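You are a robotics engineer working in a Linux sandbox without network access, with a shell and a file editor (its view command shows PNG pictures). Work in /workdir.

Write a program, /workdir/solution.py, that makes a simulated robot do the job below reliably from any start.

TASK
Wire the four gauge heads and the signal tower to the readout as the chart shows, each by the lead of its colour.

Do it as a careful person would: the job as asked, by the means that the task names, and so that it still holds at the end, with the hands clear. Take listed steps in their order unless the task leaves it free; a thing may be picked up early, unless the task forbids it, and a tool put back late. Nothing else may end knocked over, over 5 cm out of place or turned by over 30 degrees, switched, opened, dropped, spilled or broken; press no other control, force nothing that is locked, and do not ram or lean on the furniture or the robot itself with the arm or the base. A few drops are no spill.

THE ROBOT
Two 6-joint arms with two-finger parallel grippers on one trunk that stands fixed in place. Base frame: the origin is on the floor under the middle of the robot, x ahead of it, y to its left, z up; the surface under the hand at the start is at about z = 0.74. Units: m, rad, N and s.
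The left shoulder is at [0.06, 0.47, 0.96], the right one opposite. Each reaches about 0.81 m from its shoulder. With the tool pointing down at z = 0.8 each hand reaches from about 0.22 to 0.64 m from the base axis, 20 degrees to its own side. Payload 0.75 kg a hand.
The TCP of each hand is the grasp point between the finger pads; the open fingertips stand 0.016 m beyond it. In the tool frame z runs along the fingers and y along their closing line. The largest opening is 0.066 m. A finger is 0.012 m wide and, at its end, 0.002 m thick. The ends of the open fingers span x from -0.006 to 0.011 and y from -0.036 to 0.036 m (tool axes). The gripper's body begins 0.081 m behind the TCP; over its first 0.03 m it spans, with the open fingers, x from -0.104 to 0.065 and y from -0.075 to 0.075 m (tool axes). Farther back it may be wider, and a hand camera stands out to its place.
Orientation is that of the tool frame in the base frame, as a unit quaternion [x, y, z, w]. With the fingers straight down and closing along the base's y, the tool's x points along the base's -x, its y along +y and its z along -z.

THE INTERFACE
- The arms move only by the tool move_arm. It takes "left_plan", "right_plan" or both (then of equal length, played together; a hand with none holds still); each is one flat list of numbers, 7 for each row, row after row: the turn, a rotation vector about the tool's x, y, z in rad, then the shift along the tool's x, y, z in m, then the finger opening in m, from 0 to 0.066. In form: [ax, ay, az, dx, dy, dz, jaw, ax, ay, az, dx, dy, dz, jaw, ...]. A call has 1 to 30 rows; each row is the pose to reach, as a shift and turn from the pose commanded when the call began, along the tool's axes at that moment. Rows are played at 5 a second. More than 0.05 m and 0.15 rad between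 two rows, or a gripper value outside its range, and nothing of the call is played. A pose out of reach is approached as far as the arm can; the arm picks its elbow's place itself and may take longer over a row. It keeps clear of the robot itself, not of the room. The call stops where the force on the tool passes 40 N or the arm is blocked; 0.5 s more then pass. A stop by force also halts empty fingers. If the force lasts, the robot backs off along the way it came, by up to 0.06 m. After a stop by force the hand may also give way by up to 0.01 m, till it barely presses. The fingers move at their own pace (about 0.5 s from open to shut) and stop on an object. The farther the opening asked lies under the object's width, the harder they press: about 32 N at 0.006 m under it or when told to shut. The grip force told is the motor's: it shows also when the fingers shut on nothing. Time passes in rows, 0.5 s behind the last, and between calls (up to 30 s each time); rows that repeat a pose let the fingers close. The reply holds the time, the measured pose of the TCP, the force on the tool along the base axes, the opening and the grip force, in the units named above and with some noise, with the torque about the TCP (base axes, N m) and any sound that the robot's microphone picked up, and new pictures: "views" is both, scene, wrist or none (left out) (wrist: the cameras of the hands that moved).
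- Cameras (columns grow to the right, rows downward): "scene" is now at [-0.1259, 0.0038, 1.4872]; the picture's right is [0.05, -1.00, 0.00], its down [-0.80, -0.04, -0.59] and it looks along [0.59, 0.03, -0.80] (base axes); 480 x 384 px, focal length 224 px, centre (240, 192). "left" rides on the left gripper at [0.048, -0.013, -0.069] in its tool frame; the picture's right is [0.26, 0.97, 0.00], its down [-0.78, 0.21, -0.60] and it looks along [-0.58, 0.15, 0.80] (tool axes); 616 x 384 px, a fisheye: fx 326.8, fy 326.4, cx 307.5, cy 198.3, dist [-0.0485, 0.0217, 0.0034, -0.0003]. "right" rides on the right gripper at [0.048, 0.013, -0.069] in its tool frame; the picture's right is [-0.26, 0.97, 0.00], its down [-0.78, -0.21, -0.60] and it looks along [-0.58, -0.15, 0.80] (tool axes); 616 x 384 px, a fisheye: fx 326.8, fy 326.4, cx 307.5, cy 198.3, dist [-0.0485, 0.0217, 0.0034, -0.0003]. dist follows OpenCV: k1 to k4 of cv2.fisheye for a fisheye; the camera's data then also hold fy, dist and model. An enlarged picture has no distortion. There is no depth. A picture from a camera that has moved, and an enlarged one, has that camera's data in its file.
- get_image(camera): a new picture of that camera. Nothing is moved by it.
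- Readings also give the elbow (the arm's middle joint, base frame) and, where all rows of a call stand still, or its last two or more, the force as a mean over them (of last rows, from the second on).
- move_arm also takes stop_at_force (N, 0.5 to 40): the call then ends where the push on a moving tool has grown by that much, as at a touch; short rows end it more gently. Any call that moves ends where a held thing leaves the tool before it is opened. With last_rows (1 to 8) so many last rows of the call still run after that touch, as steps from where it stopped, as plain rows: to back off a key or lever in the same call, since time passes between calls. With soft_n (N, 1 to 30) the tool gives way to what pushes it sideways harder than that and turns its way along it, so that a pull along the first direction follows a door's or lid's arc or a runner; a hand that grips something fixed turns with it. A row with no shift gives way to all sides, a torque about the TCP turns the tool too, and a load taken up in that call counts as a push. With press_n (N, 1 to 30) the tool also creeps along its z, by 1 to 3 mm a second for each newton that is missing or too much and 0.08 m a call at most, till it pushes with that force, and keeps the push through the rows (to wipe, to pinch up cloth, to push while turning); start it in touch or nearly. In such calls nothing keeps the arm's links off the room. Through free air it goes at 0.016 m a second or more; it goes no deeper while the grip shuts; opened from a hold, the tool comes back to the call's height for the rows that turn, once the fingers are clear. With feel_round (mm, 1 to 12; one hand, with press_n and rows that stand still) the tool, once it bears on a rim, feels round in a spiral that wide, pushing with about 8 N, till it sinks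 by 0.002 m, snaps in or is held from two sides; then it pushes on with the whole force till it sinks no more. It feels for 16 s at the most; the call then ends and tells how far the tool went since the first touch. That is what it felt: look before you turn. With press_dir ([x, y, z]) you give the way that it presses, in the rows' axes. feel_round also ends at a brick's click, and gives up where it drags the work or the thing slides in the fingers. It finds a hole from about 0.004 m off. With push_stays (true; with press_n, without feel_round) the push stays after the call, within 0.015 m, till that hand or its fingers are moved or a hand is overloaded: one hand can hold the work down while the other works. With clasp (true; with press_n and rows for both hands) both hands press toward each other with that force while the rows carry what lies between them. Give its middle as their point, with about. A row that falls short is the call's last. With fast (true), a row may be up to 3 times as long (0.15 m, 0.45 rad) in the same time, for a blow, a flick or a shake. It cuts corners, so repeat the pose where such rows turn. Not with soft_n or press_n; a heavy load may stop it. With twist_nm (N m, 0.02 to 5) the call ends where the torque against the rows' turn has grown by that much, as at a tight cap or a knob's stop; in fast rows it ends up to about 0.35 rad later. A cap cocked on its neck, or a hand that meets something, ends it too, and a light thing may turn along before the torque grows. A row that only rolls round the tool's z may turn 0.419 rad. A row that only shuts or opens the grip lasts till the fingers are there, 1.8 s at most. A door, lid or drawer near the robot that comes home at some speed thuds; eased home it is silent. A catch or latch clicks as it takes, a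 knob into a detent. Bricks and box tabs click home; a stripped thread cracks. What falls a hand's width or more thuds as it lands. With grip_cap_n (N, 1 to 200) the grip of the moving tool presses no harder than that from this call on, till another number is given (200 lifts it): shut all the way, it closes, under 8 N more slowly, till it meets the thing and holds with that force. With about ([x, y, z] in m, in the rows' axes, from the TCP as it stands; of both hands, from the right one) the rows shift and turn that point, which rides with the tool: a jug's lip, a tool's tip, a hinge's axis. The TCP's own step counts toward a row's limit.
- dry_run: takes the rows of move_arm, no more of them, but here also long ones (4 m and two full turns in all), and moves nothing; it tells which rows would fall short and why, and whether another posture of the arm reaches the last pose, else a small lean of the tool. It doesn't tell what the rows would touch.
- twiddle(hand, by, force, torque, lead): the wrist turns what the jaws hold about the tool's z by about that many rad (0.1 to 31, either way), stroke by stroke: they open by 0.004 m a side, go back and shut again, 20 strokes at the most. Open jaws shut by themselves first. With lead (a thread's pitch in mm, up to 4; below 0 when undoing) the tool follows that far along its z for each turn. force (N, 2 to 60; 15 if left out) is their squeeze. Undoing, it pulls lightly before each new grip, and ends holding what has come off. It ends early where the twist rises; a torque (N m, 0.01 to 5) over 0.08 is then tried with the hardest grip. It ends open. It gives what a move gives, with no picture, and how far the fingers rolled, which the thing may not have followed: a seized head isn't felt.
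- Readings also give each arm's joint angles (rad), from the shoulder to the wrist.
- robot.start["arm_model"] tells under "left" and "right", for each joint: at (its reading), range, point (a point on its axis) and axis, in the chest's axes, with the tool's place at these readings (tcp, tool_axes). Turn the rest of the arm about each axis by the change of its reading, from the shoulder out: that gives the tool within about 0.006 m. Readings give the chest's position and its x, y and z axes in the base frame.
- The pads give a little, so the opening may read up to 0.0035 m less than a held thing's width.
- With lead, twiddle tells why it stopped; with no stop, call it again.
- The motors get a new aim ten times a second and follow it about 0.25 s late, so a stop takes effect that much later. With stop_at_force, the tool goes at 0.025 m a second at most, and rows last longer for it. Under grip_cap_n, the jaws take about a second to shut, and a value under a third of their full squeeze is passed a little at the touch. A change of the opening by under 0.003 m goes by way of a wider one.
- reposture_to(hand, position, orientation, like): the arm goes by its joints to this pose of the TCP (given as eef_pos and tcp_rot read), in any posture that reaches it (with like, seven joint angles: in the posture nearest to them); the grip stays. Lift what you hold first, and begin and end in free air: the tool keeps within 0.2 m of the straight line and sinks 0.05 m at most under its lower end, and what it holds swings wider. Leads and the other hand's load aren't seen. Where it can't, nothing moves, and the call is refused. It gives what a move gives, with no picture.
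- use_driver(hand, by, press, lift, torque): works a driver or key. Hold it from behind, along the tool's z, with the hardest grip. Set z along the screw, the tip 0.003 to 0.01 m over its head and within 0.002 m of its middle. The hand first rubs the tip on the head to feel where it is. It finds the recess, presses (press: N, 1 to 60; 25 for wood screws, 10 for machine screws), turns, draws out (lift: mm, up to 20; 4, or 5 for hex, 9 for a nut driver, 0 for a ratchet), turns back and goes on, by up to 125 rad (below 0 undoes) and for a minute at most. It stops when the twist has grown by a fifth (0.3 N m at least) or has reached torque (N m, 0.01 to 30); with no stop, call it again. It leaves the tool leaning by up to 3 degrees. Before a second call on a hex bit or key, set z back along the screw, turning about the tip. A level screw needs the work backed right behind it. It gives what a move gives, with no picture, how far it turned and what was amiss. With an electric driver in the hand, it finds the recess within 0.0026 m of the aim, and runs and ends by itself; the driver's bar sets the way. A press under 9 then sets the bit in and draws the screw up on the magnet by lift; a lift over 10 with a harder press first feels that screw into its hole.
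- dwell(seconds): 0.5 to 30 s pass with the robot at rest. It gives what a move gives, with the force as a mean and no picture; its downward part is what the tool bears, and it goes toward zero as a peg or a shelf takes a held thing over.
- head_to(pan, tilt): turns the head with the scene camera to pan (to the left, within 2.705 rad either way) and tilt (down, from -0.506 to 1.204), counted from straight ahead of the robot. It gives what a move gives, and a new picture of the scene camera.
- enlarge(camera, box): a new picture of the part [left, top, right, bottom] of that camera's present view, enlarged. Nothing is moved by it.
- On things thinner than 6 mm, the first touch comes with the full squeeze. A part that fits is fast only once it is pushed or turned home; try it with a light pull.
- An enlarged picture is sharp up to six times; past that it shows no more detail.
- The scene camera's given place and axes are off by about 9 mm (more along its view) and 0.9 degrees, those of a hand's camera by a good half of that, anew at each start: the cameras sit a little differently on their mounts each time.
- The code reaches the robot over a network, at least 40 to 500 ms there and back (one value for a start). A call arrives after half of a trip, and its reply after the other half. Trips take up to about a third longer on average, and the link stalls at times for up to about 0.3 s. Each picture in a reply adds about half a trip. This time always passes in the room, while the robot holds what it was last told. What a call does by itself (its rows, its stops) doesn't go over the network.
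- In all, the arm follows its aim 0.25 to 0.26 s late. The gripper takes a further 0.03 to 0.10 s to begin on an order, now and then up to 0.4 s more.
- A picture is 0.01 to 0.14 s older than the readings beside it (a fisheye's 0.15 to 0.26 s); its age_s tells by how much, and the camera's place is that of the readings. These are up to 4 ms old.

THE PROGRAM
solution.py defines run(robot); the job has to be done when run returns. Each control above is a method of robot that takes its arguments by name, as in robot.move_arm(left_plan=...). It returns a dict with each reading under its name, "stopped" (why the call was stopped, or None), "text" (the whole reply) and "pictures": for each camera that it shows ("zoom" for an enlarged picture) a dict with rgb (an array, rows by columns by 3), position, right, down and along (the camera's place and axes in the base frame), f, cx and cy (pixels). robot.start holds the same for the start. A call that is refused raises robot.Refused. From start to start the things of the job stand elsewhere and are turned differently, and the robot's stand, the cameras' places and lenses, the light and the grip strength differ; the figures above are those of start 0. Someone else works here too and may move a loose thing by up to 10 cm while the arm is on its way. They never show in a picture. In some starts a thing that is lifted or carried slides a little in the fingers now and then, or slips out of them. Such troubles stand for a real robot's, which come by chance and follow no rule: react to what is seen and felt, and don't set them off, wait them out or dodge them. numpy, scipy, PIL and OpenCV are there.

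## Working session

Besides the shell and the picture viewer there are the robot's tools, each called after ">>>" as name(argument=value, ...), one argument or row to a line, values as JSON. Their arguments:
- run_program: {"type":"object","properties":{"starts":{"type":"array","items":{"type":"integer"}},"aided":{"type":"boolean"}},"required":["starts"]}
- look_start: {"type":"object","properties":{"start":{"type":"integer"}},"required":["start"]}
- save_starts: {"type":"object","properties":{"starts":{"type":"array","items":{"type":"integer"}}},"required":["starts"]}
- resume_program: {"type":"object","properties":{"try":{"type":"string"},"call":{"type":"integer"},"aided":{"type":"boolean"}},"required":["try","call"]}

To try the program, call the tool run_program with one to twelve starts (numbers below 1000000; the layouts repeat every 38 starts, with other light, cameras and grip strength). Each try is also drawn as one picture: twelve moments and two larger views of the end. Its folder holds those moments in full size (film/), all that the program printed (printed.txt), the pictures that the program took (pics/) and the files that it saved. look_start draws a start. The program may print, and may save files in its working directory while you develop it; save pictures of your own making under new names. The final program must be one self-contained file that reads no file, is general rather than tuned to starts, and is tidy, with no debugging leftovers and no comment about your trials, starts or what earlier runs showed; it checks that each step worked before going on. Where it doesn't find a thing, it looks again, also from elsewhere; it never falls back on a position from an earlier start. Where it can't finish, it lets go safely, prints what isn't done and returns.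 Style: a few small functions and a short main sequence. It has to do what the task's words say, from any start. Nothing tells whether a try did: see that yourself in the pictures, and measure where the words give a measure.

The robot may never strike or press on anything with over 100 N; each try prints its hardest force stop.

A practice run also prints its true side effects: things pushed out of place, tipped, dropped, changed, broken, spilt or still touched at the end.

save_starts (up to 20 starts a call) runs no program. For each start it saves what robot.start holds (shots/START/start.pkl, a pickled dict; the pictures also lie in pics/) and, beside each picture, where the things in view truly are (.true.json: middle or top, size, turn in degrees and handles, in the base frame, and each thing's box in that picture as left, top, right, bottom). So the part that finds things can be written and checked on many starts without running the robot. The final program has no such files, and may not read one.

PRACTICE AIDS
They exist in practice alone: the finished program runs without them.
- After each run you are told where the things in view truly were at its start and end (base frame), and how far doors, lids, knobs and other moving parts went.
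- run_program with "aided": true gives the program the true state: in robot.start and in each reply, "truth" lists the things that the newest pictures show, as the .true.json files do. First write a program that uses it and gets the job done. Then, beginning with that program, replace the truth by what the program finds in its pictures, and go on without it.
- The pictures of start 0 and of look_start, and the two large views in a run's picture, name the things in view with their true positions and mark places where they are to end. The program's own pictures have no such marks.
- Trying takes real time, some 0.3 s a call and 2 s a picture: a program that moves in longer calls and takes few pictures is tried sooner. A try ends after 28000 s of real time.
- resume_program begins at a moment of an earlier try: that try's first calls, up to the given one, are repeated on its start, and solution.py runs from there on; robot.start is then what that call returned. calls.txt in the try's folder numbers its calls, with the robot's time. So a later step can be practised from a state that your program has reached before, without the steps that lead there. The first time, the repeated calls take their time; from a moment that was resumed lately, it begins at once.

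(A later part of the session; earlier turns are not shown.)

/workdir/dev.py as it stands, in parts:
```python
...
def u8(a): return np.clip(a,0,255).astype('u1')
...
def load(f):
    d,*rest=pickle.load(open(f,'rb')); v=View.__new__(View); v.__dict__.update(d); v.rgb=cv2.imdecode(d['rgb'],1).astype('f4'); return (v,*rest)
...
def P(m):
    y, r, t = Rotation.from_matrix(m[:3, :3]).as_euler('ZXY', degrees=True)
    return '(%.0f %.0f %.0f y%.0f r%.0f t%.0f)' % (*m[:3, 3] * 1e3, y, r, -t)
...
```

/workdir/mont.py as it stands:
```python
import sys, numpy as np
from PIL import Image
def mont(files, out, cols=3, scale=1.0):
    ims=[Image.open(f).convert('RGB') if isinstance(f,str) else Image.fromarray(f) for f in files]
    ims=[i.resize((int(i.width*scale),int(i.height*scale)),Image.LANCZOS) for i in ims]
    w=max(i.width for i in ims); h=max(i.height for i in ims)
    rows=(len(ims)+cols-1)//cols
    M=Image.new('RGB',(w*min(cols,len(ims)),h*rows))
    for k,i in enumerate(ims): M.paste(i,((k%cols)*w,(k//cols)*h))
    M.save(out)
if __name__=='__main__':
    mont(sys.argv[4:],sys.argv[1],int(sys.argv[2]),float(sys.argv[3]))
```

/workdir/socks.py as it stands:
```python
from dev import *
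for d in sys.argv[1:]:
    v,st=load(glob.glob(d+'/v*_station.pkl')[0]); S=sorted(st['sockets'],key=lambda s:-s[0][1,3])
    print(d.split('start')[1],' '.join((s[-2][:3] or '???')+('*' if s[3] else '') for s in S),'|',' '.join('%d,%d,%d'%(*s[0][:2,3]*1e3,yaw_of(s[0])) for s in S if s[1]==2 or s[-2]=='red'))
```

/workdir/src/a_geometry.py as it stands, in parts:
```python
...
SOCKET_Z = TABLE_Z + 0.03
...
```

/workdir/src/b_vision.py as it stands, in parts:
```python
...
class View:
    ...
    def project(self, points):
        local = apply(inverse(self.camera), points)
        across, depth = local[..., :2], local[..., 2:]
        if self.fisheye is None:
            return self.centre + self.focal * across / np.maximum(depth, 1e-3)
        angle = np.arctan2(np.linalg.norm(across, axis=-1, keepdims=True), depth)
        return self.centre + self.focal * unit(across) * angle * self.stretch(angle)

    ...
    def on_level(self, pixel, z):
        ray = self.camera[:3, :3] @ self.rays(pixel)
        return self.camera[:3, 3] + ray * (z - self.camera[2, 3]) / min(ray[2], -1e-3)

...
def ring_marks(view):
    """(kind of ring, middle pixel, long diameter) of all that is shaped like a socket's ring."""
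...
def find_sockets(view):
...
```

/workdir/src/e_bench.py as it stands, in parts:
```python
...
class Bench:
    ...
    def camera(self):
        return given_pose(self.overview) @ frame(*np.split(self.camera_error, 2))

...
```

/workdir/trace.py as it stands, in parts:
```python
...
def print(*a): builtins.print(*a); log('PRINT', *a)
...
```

>>> run_program(
  starts=[17,18,19,20,21,22,23,24,25,26,27],
)

```text
start 17: the program ran to its end; ended at 71 s after 67 calls; force stops 0; side effects: none; picture: runs/019_start17/film.png
truly, at the start (base frame, m): blue lead middle [0.274, -0.102, 0.743]; blue plug middle [0.29, 0.034, 0.747], turned 156.0 degrees; blue plug middle [0.332, 0.022, 0.747], turned 6.0 degrees; yellow lead middle [0.386, 0.386, 0.743]; yellow plug middle [0.424, 0.255, 0.747], turned 31.0 degrees; yellow plug middle [0.463, 0.273, 0.747], turned -157.0 degrees; green lead middle [0.227, -0.273, 0.731]; green plug middle [0.276, -0.147, 0.748], turned -35.0 degrees; green plug middle [0.312, -0.171, 0.747], turned -34.0 degrees; red lead middle [0.424, 0.005, 0.743]; red plug middle [0.371, 0.131, 0.747], turned -172.0 degrees; red plug middle [0.414, 0.141, 0.747], turned -174.0 degrees; black lead middle [0.481, -0.317, 0.743]; black plug middle [0.448, -0.198, 0.747], turned -157.0 degrees; black plug middle [0.487, -0.178, 0.747], turned 29.0 degrees; gauge readout middle [0.58, 0.001, 0.8], turned -96.0 degrees
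truly, at the end (base frame, m): blue lead middle [0.274, -0.102, 0.743]; blue plug middle [0.29, 0.034, 0.747], turned 156.0 degrees; blue plug middle [0.332, 0.022, 0.747], turned 6.0 degrees; yellow lead middle [0.386, 0.386, 0.743]; yellow plug middle [0.424, 0.255, 0.747], turned 31.0 degrees; yellow plug middle [0.463, 0.273, 0.747], turned -157.0 degrees; green lead middle [0.227, -0.273, 0.731]; green plug middle [0.276, -0.147, 0.748], turned -35.0 degrees; green plug middle [0.312, -0.171, 0.747], turned -34.0 degrees; red lead middle [0.424, 0.005, 0.743]; red plug middle [0.371, 0.131, 0.747], turned -172.0 degrees; red plug middle [0.414, 0.141, 0.747], turned -174.0 degrees; black lead middle [0.481, -0.317, 0.743]; black plug middle [0.448, -0.198, 0.747], turned -157.0 degrees; black plug middle [0.487, -0.178, 0.747], turned 29.0 degrees; signal tower middle [0.581, -0.417, 0.814], turned -114.0 degrees

start 18: the program ran to its end; ended at 74 s after 66 calls; force stops 0; side effects: none; picture: runs/019_start18/film.png
truly, at the start (base frame, m): blue lead middle [0.335, 0.05, 0.744]; blue plug middle [0.311, 0.184, 0.747], turned 5.0 degrees; blue plug middle [0.357, 0.184, 0.747], turned -180.0 degrees; yellow lead middle [0.504, 0.42, 0.743]; yellow plug middle [0.451, 0.294, 0.747], turned -9.0 degrees; yellow plug middle [0.493, 0.284, 0.747], turned 163.0 degrees; green lead middle [0.26, -0.373, 0.743]; green plug middle [0.288, -0.24, 0.747], turned -21.0 degrees; green plug middle [0.329, -0.256, 0.747], turned -21.0 degrees; red lead middle [0.325, -0.019, 0.745]; red plug middle [0.387, 0.104, 0.747], turned 146.0 degrees; red plug middle [0.424, 0.071, 0.748], turned 154.0 degrees; black lead middle [0.437, -0.288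, 0.743]; black plug middle [0.414, -0.154, 0.747], turned 175.0 degrees; black plug middle [0.458, -0.154, 0.747], turned 6.0 degrees; gauge readout middle [0.569, 0.018, 0.8], turned -91.0 degrees
truly, at the end (base frame, m): blue lead middle [0.335, 0.05, 0.744]; blue plug middle [0.311, 0.184, 0.747], turned 5.0 degrees; blue plug middle [0.357, 0.184, 0.747], turned -180.0 degrees; yellow lead middle [0.504, 0.42, 0.743]; yellow plug middle [0.451, 0.294, 0.747], turned -9.0 degrees; yellow plug middle [0.493, 0.284, 0.747], turned 163.0 degrees; green lead middle [0.26, -0.373, 0.743]; green plug middle [0.288, -0.24, 0.747], turned -21.0 degrees; green plug middle [0.329, -0.256, 0.747], turned -21.0 degrees; red lead middle [0.325, -0.019, 0.745]; red plug middle [0.387, 0.104, 0.747], turned 146.0 degrees; red plug middle [0.424, 0.071, 0.748], turned 154.0 degrees; black lead middle [0.437, -0.288, 0.743]; black plug middle [0.414, -0.154, 0.747], turned 175.0 degrees; black plug middle [0.458, -0.154, 0.747], turned 6.0 degrees; flatness head middle [0.573, -0.302, 0.81], turned -93.0 degrees

start 19: the program ran to its end; ended at 8 s after 16 calls; force stops 0; side effects: none; picture: runs/019_start19/film.png
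truly, at the start (base frame, m): blue lead middle [0.302, -0.028, 0.743]; blue plug middle [0.294, 0.108, 0.747], turned 169.0 degrees; blue plug middle [0.338, 0.103, 0.747], turned 5.0 degrees; yellow lead middle [0.478, 0.371, 0.743]; yellow plug middle [0.397, 0.261, 0.747], turned -21.0 degrees; yellow plug middle [0.436, 0.241, 0.747], turned 150.0 degrees; green lead middle [0.331, -0.341, 0.743]; green plug middle [0.305, -0.208, 0.747], turned 177.0 degrees; green plug middle [0.349, -0.206, 0.747], turned 7.0 degrees; red lead middle [0.409, -0.031, 0.743]; red plug middle [0.387, 0.103, 0.747], turned 175.0 degrees; red plug middle [0.431, 0.103, 0.747], turned 173.0 degrees; black lead middle [0.455, -0.3, 0.743]; black plug middle [0.443, -0.172, 0.747], turned -174.0 degrees; black plug middle [0.486, -0.165, 0.747], turned 11.0 degrees; flatness head middle [0.546, -0.309, 0.81], turned -88.0 degrees
truly, at the end (base frame, m): blue lead middle [0.302, -0.028, 0.743]; blue plug middle [0.294, 0.108, 0.747], turned 169.0 degrees; blue plug middle [0.338, 0.103, 0.747], turned 5.0 degrees; yellow lead middle [0.478, 0.371, 0.743]; yellow plug middle [0.397, 0.261, 0.747], turned -21.0 degrees; yellow plug middle [0.436, 0.241, 0.747], turned 150.0 degrees; green lead middle [0.331, -0.341, 0.743]; green plug middle [0.305, -0.208, 0.747], turned 177.0 degrees; green plug middle [0.349, -0.206, 0.747], turned 7.0 degrees; red lead middle [0.409, -0.031, 0.743]; red plug middle [0.387, 0.103, 0.747], turned 175.0 degrees; red plug middle [0.431, 0.103, 0.747], turned 173.0 degrees; black lead middle [0.455, -0.3, 0.743]; black plug middle [0.443, -0.172, 0.747], turned -174.0 degrees; black plug middle [0.486, -0.165, 0.747], turned 11.0 degrees; thickness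 head middle [0.525, 0.352, 0.815], turned -73.0 degrees
CRASH Setback("the readout's sockets are not all in view")

start 20: the program ran to its end; ended at 80 s after 66 calls; force stops 0; side effects: none; picture: runs/019_start20/film.png
truly, at the start (base frame, m): blue lead middle [0.313, -0.002, 0.744]; blue plug middle [0.298, 0.139, 0.747], turned 15.0 degrees; blue plug middle [0.341, 0.124, 0.747], turned 2.0 degrees; yellow lead middle [0.459, 0.293, 0.743]; yellow plug middle [0.425, 0.168, 0.747], turned -17.0 degrees; yellow plug middle [0.465, 0.154, 0.747], turned 159.0 degrees; green lead middle [0.307, -0.466, 0.744]; green plug middle [0.263, -0.322, 0.747], turned 167.0 degrees; green plug middle [0.308, -0.349, 0.747], turned 21.0 degrees; red lead middle [0.36, -0.086, 0.744]; red plug middle [0.384, 0.046, 0.747], turned 159.0 degrees; red plug middle [0.427, 0.034, 0.747], turned 153.0 degrees; black lead middle [0.384, -0.446, 0.746]; black plug middle [0.423, -0.319, 0.747], turned -19.0 degrees; black plug middle [0.459, -0.339, 0.748], turned 154.0 degrees; flatness head middle [0.56, -0.405, 0.81], turned -90.0 degrees
truly, at the end (base frame, m): blue lead middle [0.313, -0.002, 0.744]; blue plug middle [0.298, 0.139, 0.747], turned 15.0 degrees; blue plug middle [0.341, 0.124, 0.747], turned 2.0 degrees; yellow lead middle [0.459, 0.293, 0.743]; yellow plug middle [0.425, 0.168, 0.747], turned -17.0 degrees; yellow plug middle [0.465, 0.154, 0.747], turned 159.0 degrees; green lead middle [0.307, -0.466, 0.744]; green plug middle [0.263, -0.322, 0.747], turned 167.0 degrees; green plug middle [0.308, -0.349, 0.747], turned 21.0 degrees; red lead middle [0.36, -0.086, 0.744]; red plug middle [0.384, 0.046, 0.747],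 turned 159.0 degrees; red plug middle [0.427, 0.034, 0.747], turned 153.0 degrees; black lead middle [0.384, -0.446, 0.746]; black plug middle [0.423, -0.319, 0.747], turned -19.0 degrees; black plug middle [0.459, -0.339, 0.748], turned 154.0 degrees; finger cot jar middle [0.315, 0.785, 0.769], turned -90.0 degrees

start 21: the program ran to its end; ended at 75 s after 64 calls; force stops 0; side effects: none; picture: runs/019_start21/film.png
truly, at the start (base frame, m): blue lead middle [0.334, -0.123, 0.743]; blue plug middle [0.288, -0.002, 0.747], turned -158.0 degrees; blue plug middle [0.328, 0.016, 0.747], turned 27.0 degrees; yellow lead middle [0.372, 0.287, 0.743]; yellow plug middle [0.381, 0.151, 0.747], turned 18.0 degrees; yellow plug middle [0.424, 0.161, 0.747], turned -170.0 degrees; green lead middle [0.3, -0.403, 0.743]; green plug middle [0.285, -0.267, 0.747], turned 172.0 degrees; green plug middle [0.329, -0.27, 0.747], turned 3.0 degrees; red lead middle [0.455, -0.081, 0.743]; red plug middle [0.38, 0.033, 0.747], turned -166.0 degrees; red plug middle [0.42, 0.051, 0.747], turned -164.0 degrees; black lead middle [0.489, -0.312, 0.743]; black plug middle [0.42, -0.195, 0.747], turned -161.0 degrees; black plug middle [0.46, -0.179, 0.747], turned -167.0 degrees; bore head middle [0.53, 0.175, 0.797], turned -104.0 degrees
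truly, at the end (base frame, m): blue lead middle [0.334, -0.123, 0.743]; blue plug middle [0.288, -0.002, 0.747], turned -158.0 degrees; blue plug middle [0.328, 0.016, 0.747], turned 27.0 degrees; yellow lead middle [0.372, 0.287, 0.743]; yellow plug middle [0.381, 0.151, 0.747], turned 18.0 degrees; yellow plug middle [0.424, 0.161, 0.747], turned -170.0 degrees; green lead middle [0.3, -0.403, 0.743]; green plug middle [0.285, -0.267, 0.747], turned 172.0 degrees; green plug middle [0.329, -0.27, 0.747], turned 3.0 degrees; red lead middle [0.455, -0.081, 0.743]; red plug middle [0.38, 0.033, 0.747], turned -166.0 degrees; red plug middle [0.42, 0.051, 0.747], turned -164.0 degrees; black lead middle [0.489, -0.312, 0.743]; black plug middle [0.42, -0.195, 0.747], turned -161.0 degrees; black plug middle [0.46, -0.179, 0.747], turned -167.0 degrees; flatness head middle [0.529, -0.347, 0.811], turned -92.0 degrees

start 22: the program ran to its end; ended at 94 s after 61 calls; force stops 0; side effects: none; picture: runs/019_start22/film.png
truly, at the start (base frame, m): blue lead middle [0.256, -0.135, 0.743]; blue plug middle [0.231, -0.013, 0.747], turned -178.0 degrees; blue plug middle [0.275, -0.01, 0.747], turned 9.0 degrees; yellow lead middle [0.404, 0.345, 0.743]; yellow plug middle [0.392, 0.209, 0.747], turned 10.0 degrees; yellow plug middle [0.435, 0.212, 0.747], turned -178.0 degrees; green lead middle [0.292, -0.368, 0.743]; green plug middle [0.258, -0.236, 0.747], turned 170.0 degrees; green plug middle [0.302, -0.232, 0.747], turned 14.0 degrees; red lead middle [0.386, -0.104, 0.743]; red plug middle [0.382, 0.011, 0.747], turned -162.0 degrees; red plug middle [0.423, 0.026, 0.747], turned -167.0 degrees; black lead middle [0.381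, -0.343, 0.743]; black plug middle [0.342, -0.212, 0.747], turned 14.0 degrees; black plug middle [0.386, -0.206, 0.747], turned -175.0 degrees; runout head middle [0.488, -0.242, 0.787], turned -96.0 degrees
truly, at the end (base frame, m): blue lead middle [0.256, -0.135, 0.743]; blue plug middle [0.231, -0.013, 0.747], turned -178.0 degrees; blue plug middle [0.275, -0.01, 0.747], turned 9.0 degrees; yellow lead middle [0.404, 0.345, 0.743]; yellow plug middle [0.392, 0.209, 0.747], turned 10.0 degrees; yellow plug middle [0.435, 0.212, 0.747], turned -178.0 degrees; green lead middle [0.292, -0.368, 0.743]; green plug middle [0.258, -0.236, 0.747], turned 170.0 degrees; green plug middle [0.302, -0.232, 0.747], turned 14.0 degrees; red lead middle [0.386, -0.104, 0.743]; red plug middle [0.382, 0.011, 0.747], turned -162.0 degrees; red plug middle [0.423, 0.026, 0.747], turned -167.0 degrees; black lead middle [0.381, -0.343, 0.743]; black plug middle [0.342, -0.212, 0.747], turned 14.0 degrees; black plug middle [0.386, -0.206, 0.747], turned -175.0 degrees; thickness head middle [0.465, 0.347, 0.815], turned -51.0 degrees

start 23: the program ran to its end; ended at 75 s after 63 calls; force stops 0; side effects: none; picture: runs/019_start23/film.png
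truly, at the start (base frame, m): blue lead middle [0.27, 0.031, 0.743]; blue plug middle [0.243, 0.14, 0.747], turned -153.0 degrees; blue plug middle [0.281, 0.161, 0.747], turned 35.0 degrees; yellow lead middle [0.237, 0.413, 0.743]; yellow plug middle [0.248, 0.277, 0.747], turned 19.0 degrees; yellow plug middle [0.29, 0.287, 0.747], turned -169.0 degrees; green lead middle [0.304, -0.207, 0.744]; green plug middle [0.258, -0.077, 0.747], turned 12.0 degrees; green plug middle [0.302, -0.073, 0.747], turned 3.0 degrees; red lead middle [0.374, 0.113, 0.743]; red plug middle [0.342, 0.245, 0.747], turned 179.0 degrees; red plug middle [0.385, 0.249, 0.747], turned 178.0 degrees; black lead middle [0.334, -0.184, 0.743]; black plug middle [0.343, -0.049, 0.747], turned -1.0 degrees; black plug middle [0.386, -0.058, 0.747], turned 42.0 degrees; runout head middle [0.478, -0.076, 0.787], turned -80.0 degrees
truly, at the end (base frame, m): blue lead middle [0.27, 0.031, 0.743]; blue plug middle [0.243, 0.14, 0.747], turned -153.0 degrees; blue plug middle [0.281, 0.161, 0.747], turned 35.0 degrees; yellow lead middle [0.237, 0.413, 0.743]; yellow plug middle [0.248, 0.277, 0.747], turned 19.0 degrees; yellow plug middle [0.29, 0.287, 0.747], turned -169.0 degrees; green lead middle [0.304, -0.207, 0.744]; green plug middle [0.258, -0.077, 0.747], turned 12.0 degrees; green plug middle [0.302, -0.073, 0.747], turned 3.0 degrees; red lead middle [0.374, 0.113, 0.743]; red plug middle [0.342, 0.245, 0.747], turned 179.0 degrees; red plug middle [0.385, 0.249, 0.747], turned 178.0 degrees; black lead middle [0.334, -0.184, 0.743]; black plug middle [0.343, -0.049, 0.747], turned -1.0 degrees; black plug middle [0.386, -0.058, 0.747], turned 42.0 degrees; thickness head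 middle [0.539, 0.446, 0.815], turned -92.0 degrees

start 24: the program ran to its end; ended at 90 s after 63 calls; force stops 0; side effects: none; picture: runs/019_start24/film.png
truly, at the start (base frame, m): blue lead middle [0.361, 0.016, 0.743]; blue plug middle [0.277, 0.124, 0.747], turned -156.0 degrees; blue plug middle [0.316, 0.145, 0.747], turned 116.0 degrees; yellow lead middle [0.481, 0.348, 0.743]; yellow plug middle [0.387, 0.249, 0.747], turned -31.0 degrees; yellow plug middle [0.424, 0.224, 0.747], turned 141.0 degrees; green lead middle [0.253, -0.338, 0.742]; green plug middle [0.294, -0.208, 0.747], turned -27.0 degrees; green plug middle [0.333, -0.228, 0.747], turned -27.0 degrees; red lead middle [0.402, -0.125, 0.744]; red plug middle [0.44, 0.01, 0.748], turned 162.0 degrees; red plug middle [0.476, -0.015, 0.747], turned 150.0 degrees; black lead middle [0.426, -0.351, 0.743]; black plug middle [0.414, -0.216, 0.747], turned 167.0 degrees; black plug middle [0.458, -0.219, 0.747], turned 6.0 degrees; bore head middle [0.557, 0.211, 0.797], turned -100.0 degrees
truly, at the end (base frame, m): blue lead middle [0.361, 0.016, 0.743]; blue plug middle [0.277, 0.124, 0.747], turned -156.0 degrees; blue plug middle [0.316, 0.145, 0.747], turned 116.0 degrees; yellow lead middle [0.481, 0.348, 0.743]; yellow plug middle [0.387, 0.249, 0.747], turned -31.0 degrees; yellow plug middle [0.424, 0.224, 0.747], turned 141.0 degrees; green lead middle [0.253, -0.338, 0.742]; green plug middle [0.294, -0.208, 0.747], turned -27.0 degrees; green plug middle [0.333, -0.228, 0.747], turned -27.0 degrees; red lead middle [0.402, -0.125, 0.744]; red plug middle [0.44, 0.01, 0.748], turned 162.0 degrees; red plug middle [0.476, -0.015, 0.747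], turned 150.0 degrees; black lead middle [0.426, -0.351, 0.743]; black plug middle [0.414, -0.216, 0.747], turned 167.0 degrees; black plug middle [0.458, -0.219, 0.747], turned 6.0 degrees; signal tower middle [0.539, -0.407, 0.814], turned -108.0 degrees

start 25: the program ran to its end; ended at 70 s after 63 calls; force stops 0; side effects: none; picture: runs/019_start25/film.png
truly, at the start (base frame, m): blue lead middle [0.321, -0.088, 0.743]; blue plug middle [0.266, 0.036, 0.747], turned -172.0 degrees; blue plug middle [0.308, 0.047, 0.747], turned 36.0 degrees; yellow lead middle [0.523, 0.406, 0.743]; yellow plug middle [0.452, 0.289, 0.747], turned -17.0 degrees; yellow plug middle [0.492, 0.273, 0.747], turned 155.0 degrees; green lead middle [0.335, -0.286, 0.743]; green plug middle [0.295, -0.155, 0.747], turned 172.0 degrees; green plug middle [0.339, -0.15, 0.747], turned 11.0 degrees; red lead middle [0.447, -0.038, 0.743]; red plug middle [0.399, 0.08, 0.747], turned -155.0 degrees; red plug middle [0.438, 0.101, 0.747], turned -163.0 degrees; black lead middle [0.375, -0.356, 0.744]; black plug middle [0.415, -0.228, 0.747], turned 160.0 degrees; black plug middle [0.457, -0.244, 0.748], turned 152.0 degrees; gauge readout middle [0.55, 0.006, 0.8], turned -94.0 degrees
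truly, at the end (base frame, m): blue lead middle [0.321, -0.088, 0.743]; blue plug middle [0.266, 0.036, 0.747], turned -172.0 degrees; blue plug middle [0.308, 0.047, 0.747], turned 36.0 degrees; yellow lead middle [0.523, 0.406, 0.743]; yellow plug middle [0.452, 0.289, 0.747], turned -17.0 degrees; yellow plug middle [0.492, 0.273, 0.747], turned 155.0 degrees; green lead middle [0.335, -0.286, 0.743]; green plug middle [0.295, -0.155, 0.747], turned 172.0 degrees; green plug middle [0.339, -0.15, 0.747], turned 11.0 degrees; red lead middle [0.447, -0.038, 0.743]; red plug middle [0.399, 0.08, 0.747], turned -155.0 degrees; red plug middle [0.438, 0.101, 0.747], turned -163.0 degrees; black lead middle [0.375, -0.356, 0.744]; black plug middle [0.415, -0.228, 0.747], turned 160.0 degrees; black plug middle [0.457, -0.244, 0.748], turned 152.0 degrees; signal tower middle [0.559, -0.408, 0.814], turned -92.0 degrees

start 26: the program ran to its end; ended at 71 s after 63 calls; force stops 0; side effects: none; picture: runs/019_start26/film.png
truly, at the start (base frame, m): blue lead middle [0.376, 0.072, 0.749]; blue plug middle [0.277, 0.163, 0.747], turned -145.0 degrees; blue plug middle [0.312, 0.189, 0.747], turned 40.0 degrees; yellow lead middle [0.417, 0.335, 0.743]; yellow plug middle [0.401, 0.199, 0.747], turned 7.0 degrees; yellow plug middle [0.444, 0.201, 0.747], turned 179.0 degrees; green lead middle [0.306, -0.344, 0.743]; green plug middle [0.27, -0.213, 0.747], turned -179.0 degrees; green plug middle [0.314, -0.208, 0.747], turned 12.0 degrees; red lead middle [0.373, -0.057, 0.743]; red plug middle [0.394, 0.078, 0.747], turned 157.0 degrees; red plug middle [0.435, 0.064, 0.747], turned 147.0 degrees; black lead middle [0.42, -0.337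, 0.743]; black plug middle [0.39, -0.204, 0.747], turned 178.0 degrees; black plug middle [0.434, -0.202, 0.747], turned 9.0 degrees; runout head middle [0.53, -0.197, 0.787], turned -96.0 degrees
truly, at the end (base frame, m): blue lead middle [0.376, 0.072, 0.749]; blue plug middle [0.277, 0.163, 0.747], turned -145.0 degrees; blue plug middle [0.312, 0.189, 0.747], turned 40.0 degrees; yellow lead middle [0.417, 0.335, 0.743]; yellow plug middle [0.401, 0.199, 0.747], turned 7.0 degrees; yellow plug middle [0.444, 0.201, 0.747], turned 179.0 degrees; green lead middle [0.306, -0.344, 0.743]; green plug middle [0.27, -0.213, 0.747], turned -179.0 degrees; green plug middle [0.314, -0.208, 0.747], turned 12.0 degrees; red lead middle [0.373, -0.057, 0.743]; red plug middle [0.394, 0.078, 0.747], turned 157.0 degrees; red plug middle [0.435, 0.064, 0.747], turned 147.0 degrees; black lead middle [0.42, -0.337, 0.743]; black plug middle [0.39, -0.204, 0.747], turned 178.0 degrees; black plug middle [0.434, -0.202, 0.747], turned 9.0 degrees; thickness head middle [0.537, 0.383, 0.815], turned -75.0 degrees

start 27: the program ran to its end; ended at 76 s after 63 calls; force stops 0; side effects: none; picture: runs/019_start27/film.png
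truly, at the start (base frame, m): blue lead middle [0.228, -0.044, 0.743]; blue plug middle [0.244, 0.091, 0.747], turned 159.0 degrees; blue plug middle [0.286, 0.079, 0.747], turned -5.0 degrees; yellow lead middle [0.379, 0.314, 0.743]; yellow plug middle [0.394, 0.179, 0.747], turned 21.0 degrees; yellow plug middle [0.436, 0.19, 0.747], turned -167.0 degrees; green lead middle [0.336, -0.456, 0.745]; green plug middle [0.31, -0.322, 0.747], turned -177.0 degrees; green plug middle [0.353, -0.322, 0.748], turned -173.0 degrees; red lead middle [0.375, -0.077, 0.743]; red plug middle [0.333, 0.053, 0.747], turned -177.0 degrees; red plug middle [0.377, 0.059, 0.747], turned -179.0 degrees; black lead middle [0.342, -0.363, 0.743]; black plug middle [0.383, -0.233, 0.747], turned 149.0 degrees; black plug middle [0.423, -0.253, 0.747], turned 139.0 degrees; gauge readout middle [0.56, -0.048, 0.8], turned -96.0 degrees
truly, at the end (base frame, m): blue lead middle [0.228, -0.044, 0.743]; blue plug middle [0.244, 0.091, 0.747], turned 159.0 degrees; blue plug middle [0.286, 0.079, 0.747], turned -5.0 degrees; yellow lead middle [0.379, 0.314, 0.743]; yellow plug middle [0.394, 0.179, 0.747], turned 21.0 degrees; yellow plug middle [0.436, 0.19, 0.747], turned -167.0 degrees; green lead middle [0.336, -0.456, 0.745]; green plug middle [0.31, -0.322, 0.747], turned -177.0 degrees; green plug middle [0.353, -0.322, 0.748], turned -173.0 degrees; red lead middle [0.375, -0.077, 0.743]; red plug middle [0.333, 0.053, 0.747], turned -177.0 degrees; red plug middle [0.377, 0.059, 0.747], turned -179.0 degrees; black lead middle [0.342, -0.363, 0.743]; black plug middle [0.383, -0.233, 0.747], turned 149.0 degrees; black plug middle [0.423, -0.253, 0.747], turned 139.0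 degrees; signal tower middle [0.492, -0.454, 0.814], turned -86.0 degrees
```

```bash
cd /workdir && python3 socks.py runs/019_start{17,18,20,21,22,23,24,25,26,27}; for s in 17 18 20 21 22 23 24 25 26 27; do d=runs/019_start$s; echo -n "$s:" $(grep CHART $d/out.txt | tr -cd ',' | wc -c) $(grep SURVEY $d/out.txt | cut -d' ' -f7) $(grep adjust $d/out.txt | tail -1 | grep -oE ':[0-9.]+' | tr -d : | sort -n | tail -1) "| "; done; cat > t9.py <<'EOF'
from dev import *
v,st=load('runs/019_start19/v001_station.pkl')
print([(len(s.ring),P(s.at)) for s in sorted(find_sockets(v),key=lambda s:-s.at[1,3])])
for ring,pixel,d in ring_marks(v):
    p=v.on_level(pixel,SOCKET_Z)
    if abs(p[1])<0.15 and 0.4<p[0]<0.6: print(len(ring),p,d/v.focal[0]*np.linalg.norm(p-v.camera[:3,3]))
c=v.project((0.52,0,0.77)).astype(int); cv2.imwrite('tmp/m.png',u8(v.rgb[c[1]-120:c[1]+120,c[0]-300:c[0]+300,::-1]))
EOF
python3 t9.py
```

```text
17 blu yel yel blu red gre bla gre red bla* | 532,359,0 506,230,2 521,3,-6 541,-191,-6 508,-303,-6 538,-401,-23
18 blu yel yel blu red gre bla gre red bla* | 614,342,2 576,208,7 517,17,0 520,-182,-3 535,-300,-2 652,-330,-4
20 blu yel yel blu red gre bla gre red bla* | 518,246,19 531,125,12 526,-81,0 518,-287,-5 519,-402,1 628,-414,0
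21 blu yel yel blu red gre bla gre bla* red | 457,301,-8 487,182,-15 521,-46,0 545,-237,-3 601,-333,-8 479,-349,-3
22 blu yel yel blu red gre bla gre red bla* | 427,320,36 480,195,-6 468,-32,6 442,-235,-6 464,-352,-1 581,-361,5
23 blu yel yel blu red gre bla gre red bla* | 497,449,-1 524,331,-7 483,117,0 437,-82,10 537,-195,-5 502,-299,-1
24 blu yel yel blu red gre bla gre red bla* | 515,369,11 508,224,-10 549,23,-8 525,-187,1 516,-297,0 499,-385,-17
25 blu yel yel blu red gre bla gre red bla* | 547,369,-16 553,213,8 491,15,-3 522,-194,1 505,-305,5 519,-401,-3
26 blu yel yel blu red gre bla gre bla* red | 487,371,13 492,227,16 515,18,-11 479,-191,-5 628,-284,-33 499,-301,-1
27 blu yel yel blu red gre bla gre red bla* | 472,309,-12 498,188,-23 495,-43,-6 459,-236,-10 495,-361,-1 439,-459,2
17: 4 10 0.56 | 18: 4 10 0.38 | 20: 4 10 0.22 | 21: 4 10 0.34 | 22: 4 10 0.18 | 23: 4 10 0.25 | 24: 4 10 0.22 | 25: 4 10 0.32 | 26: 4 10 0.22 | 27: 4 10 0.28 | [(2, '(471 330 770 y16 r0 t-0)'), (2, '(466 214 770 y-12 r0 t-0)'), (1, '(483 95 770 y-3 r0 t-0)'), (1, '(482 50 770 y-2 r0 t-0)'), (1, '(481 5 770 y-2 r0 t-0)'), (2, '(819 -31 770 y37 r0 t-0)'), (1, '(479 -40 770 y-2 r0 t-0)'), (1, '(478 -85 770 y-1 r0 t-0)'), (2, '(823 -101 770 y-49 r0 t-0)'), (2, '(516 -195 770 y0 r0 t-0)'), (2, '(483 -306 770 y3 r0 t-0)')]
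1 [ 0.478 -0.085  0.77 ] 0.017623303523778097
1 [ 0.479 -0.04   0.77 ] 0.0176854449743969
1 [0.481 0.005 0.77 ] 0.017494780476338595
1 [0.482 0.05  0.77 ] 0.017428864828828373
1 [0.483 0.095 0.77 ] 0.017526583235099993
1 [ 0.498 -0.075  0.77 ] 0.012236116842842093
```

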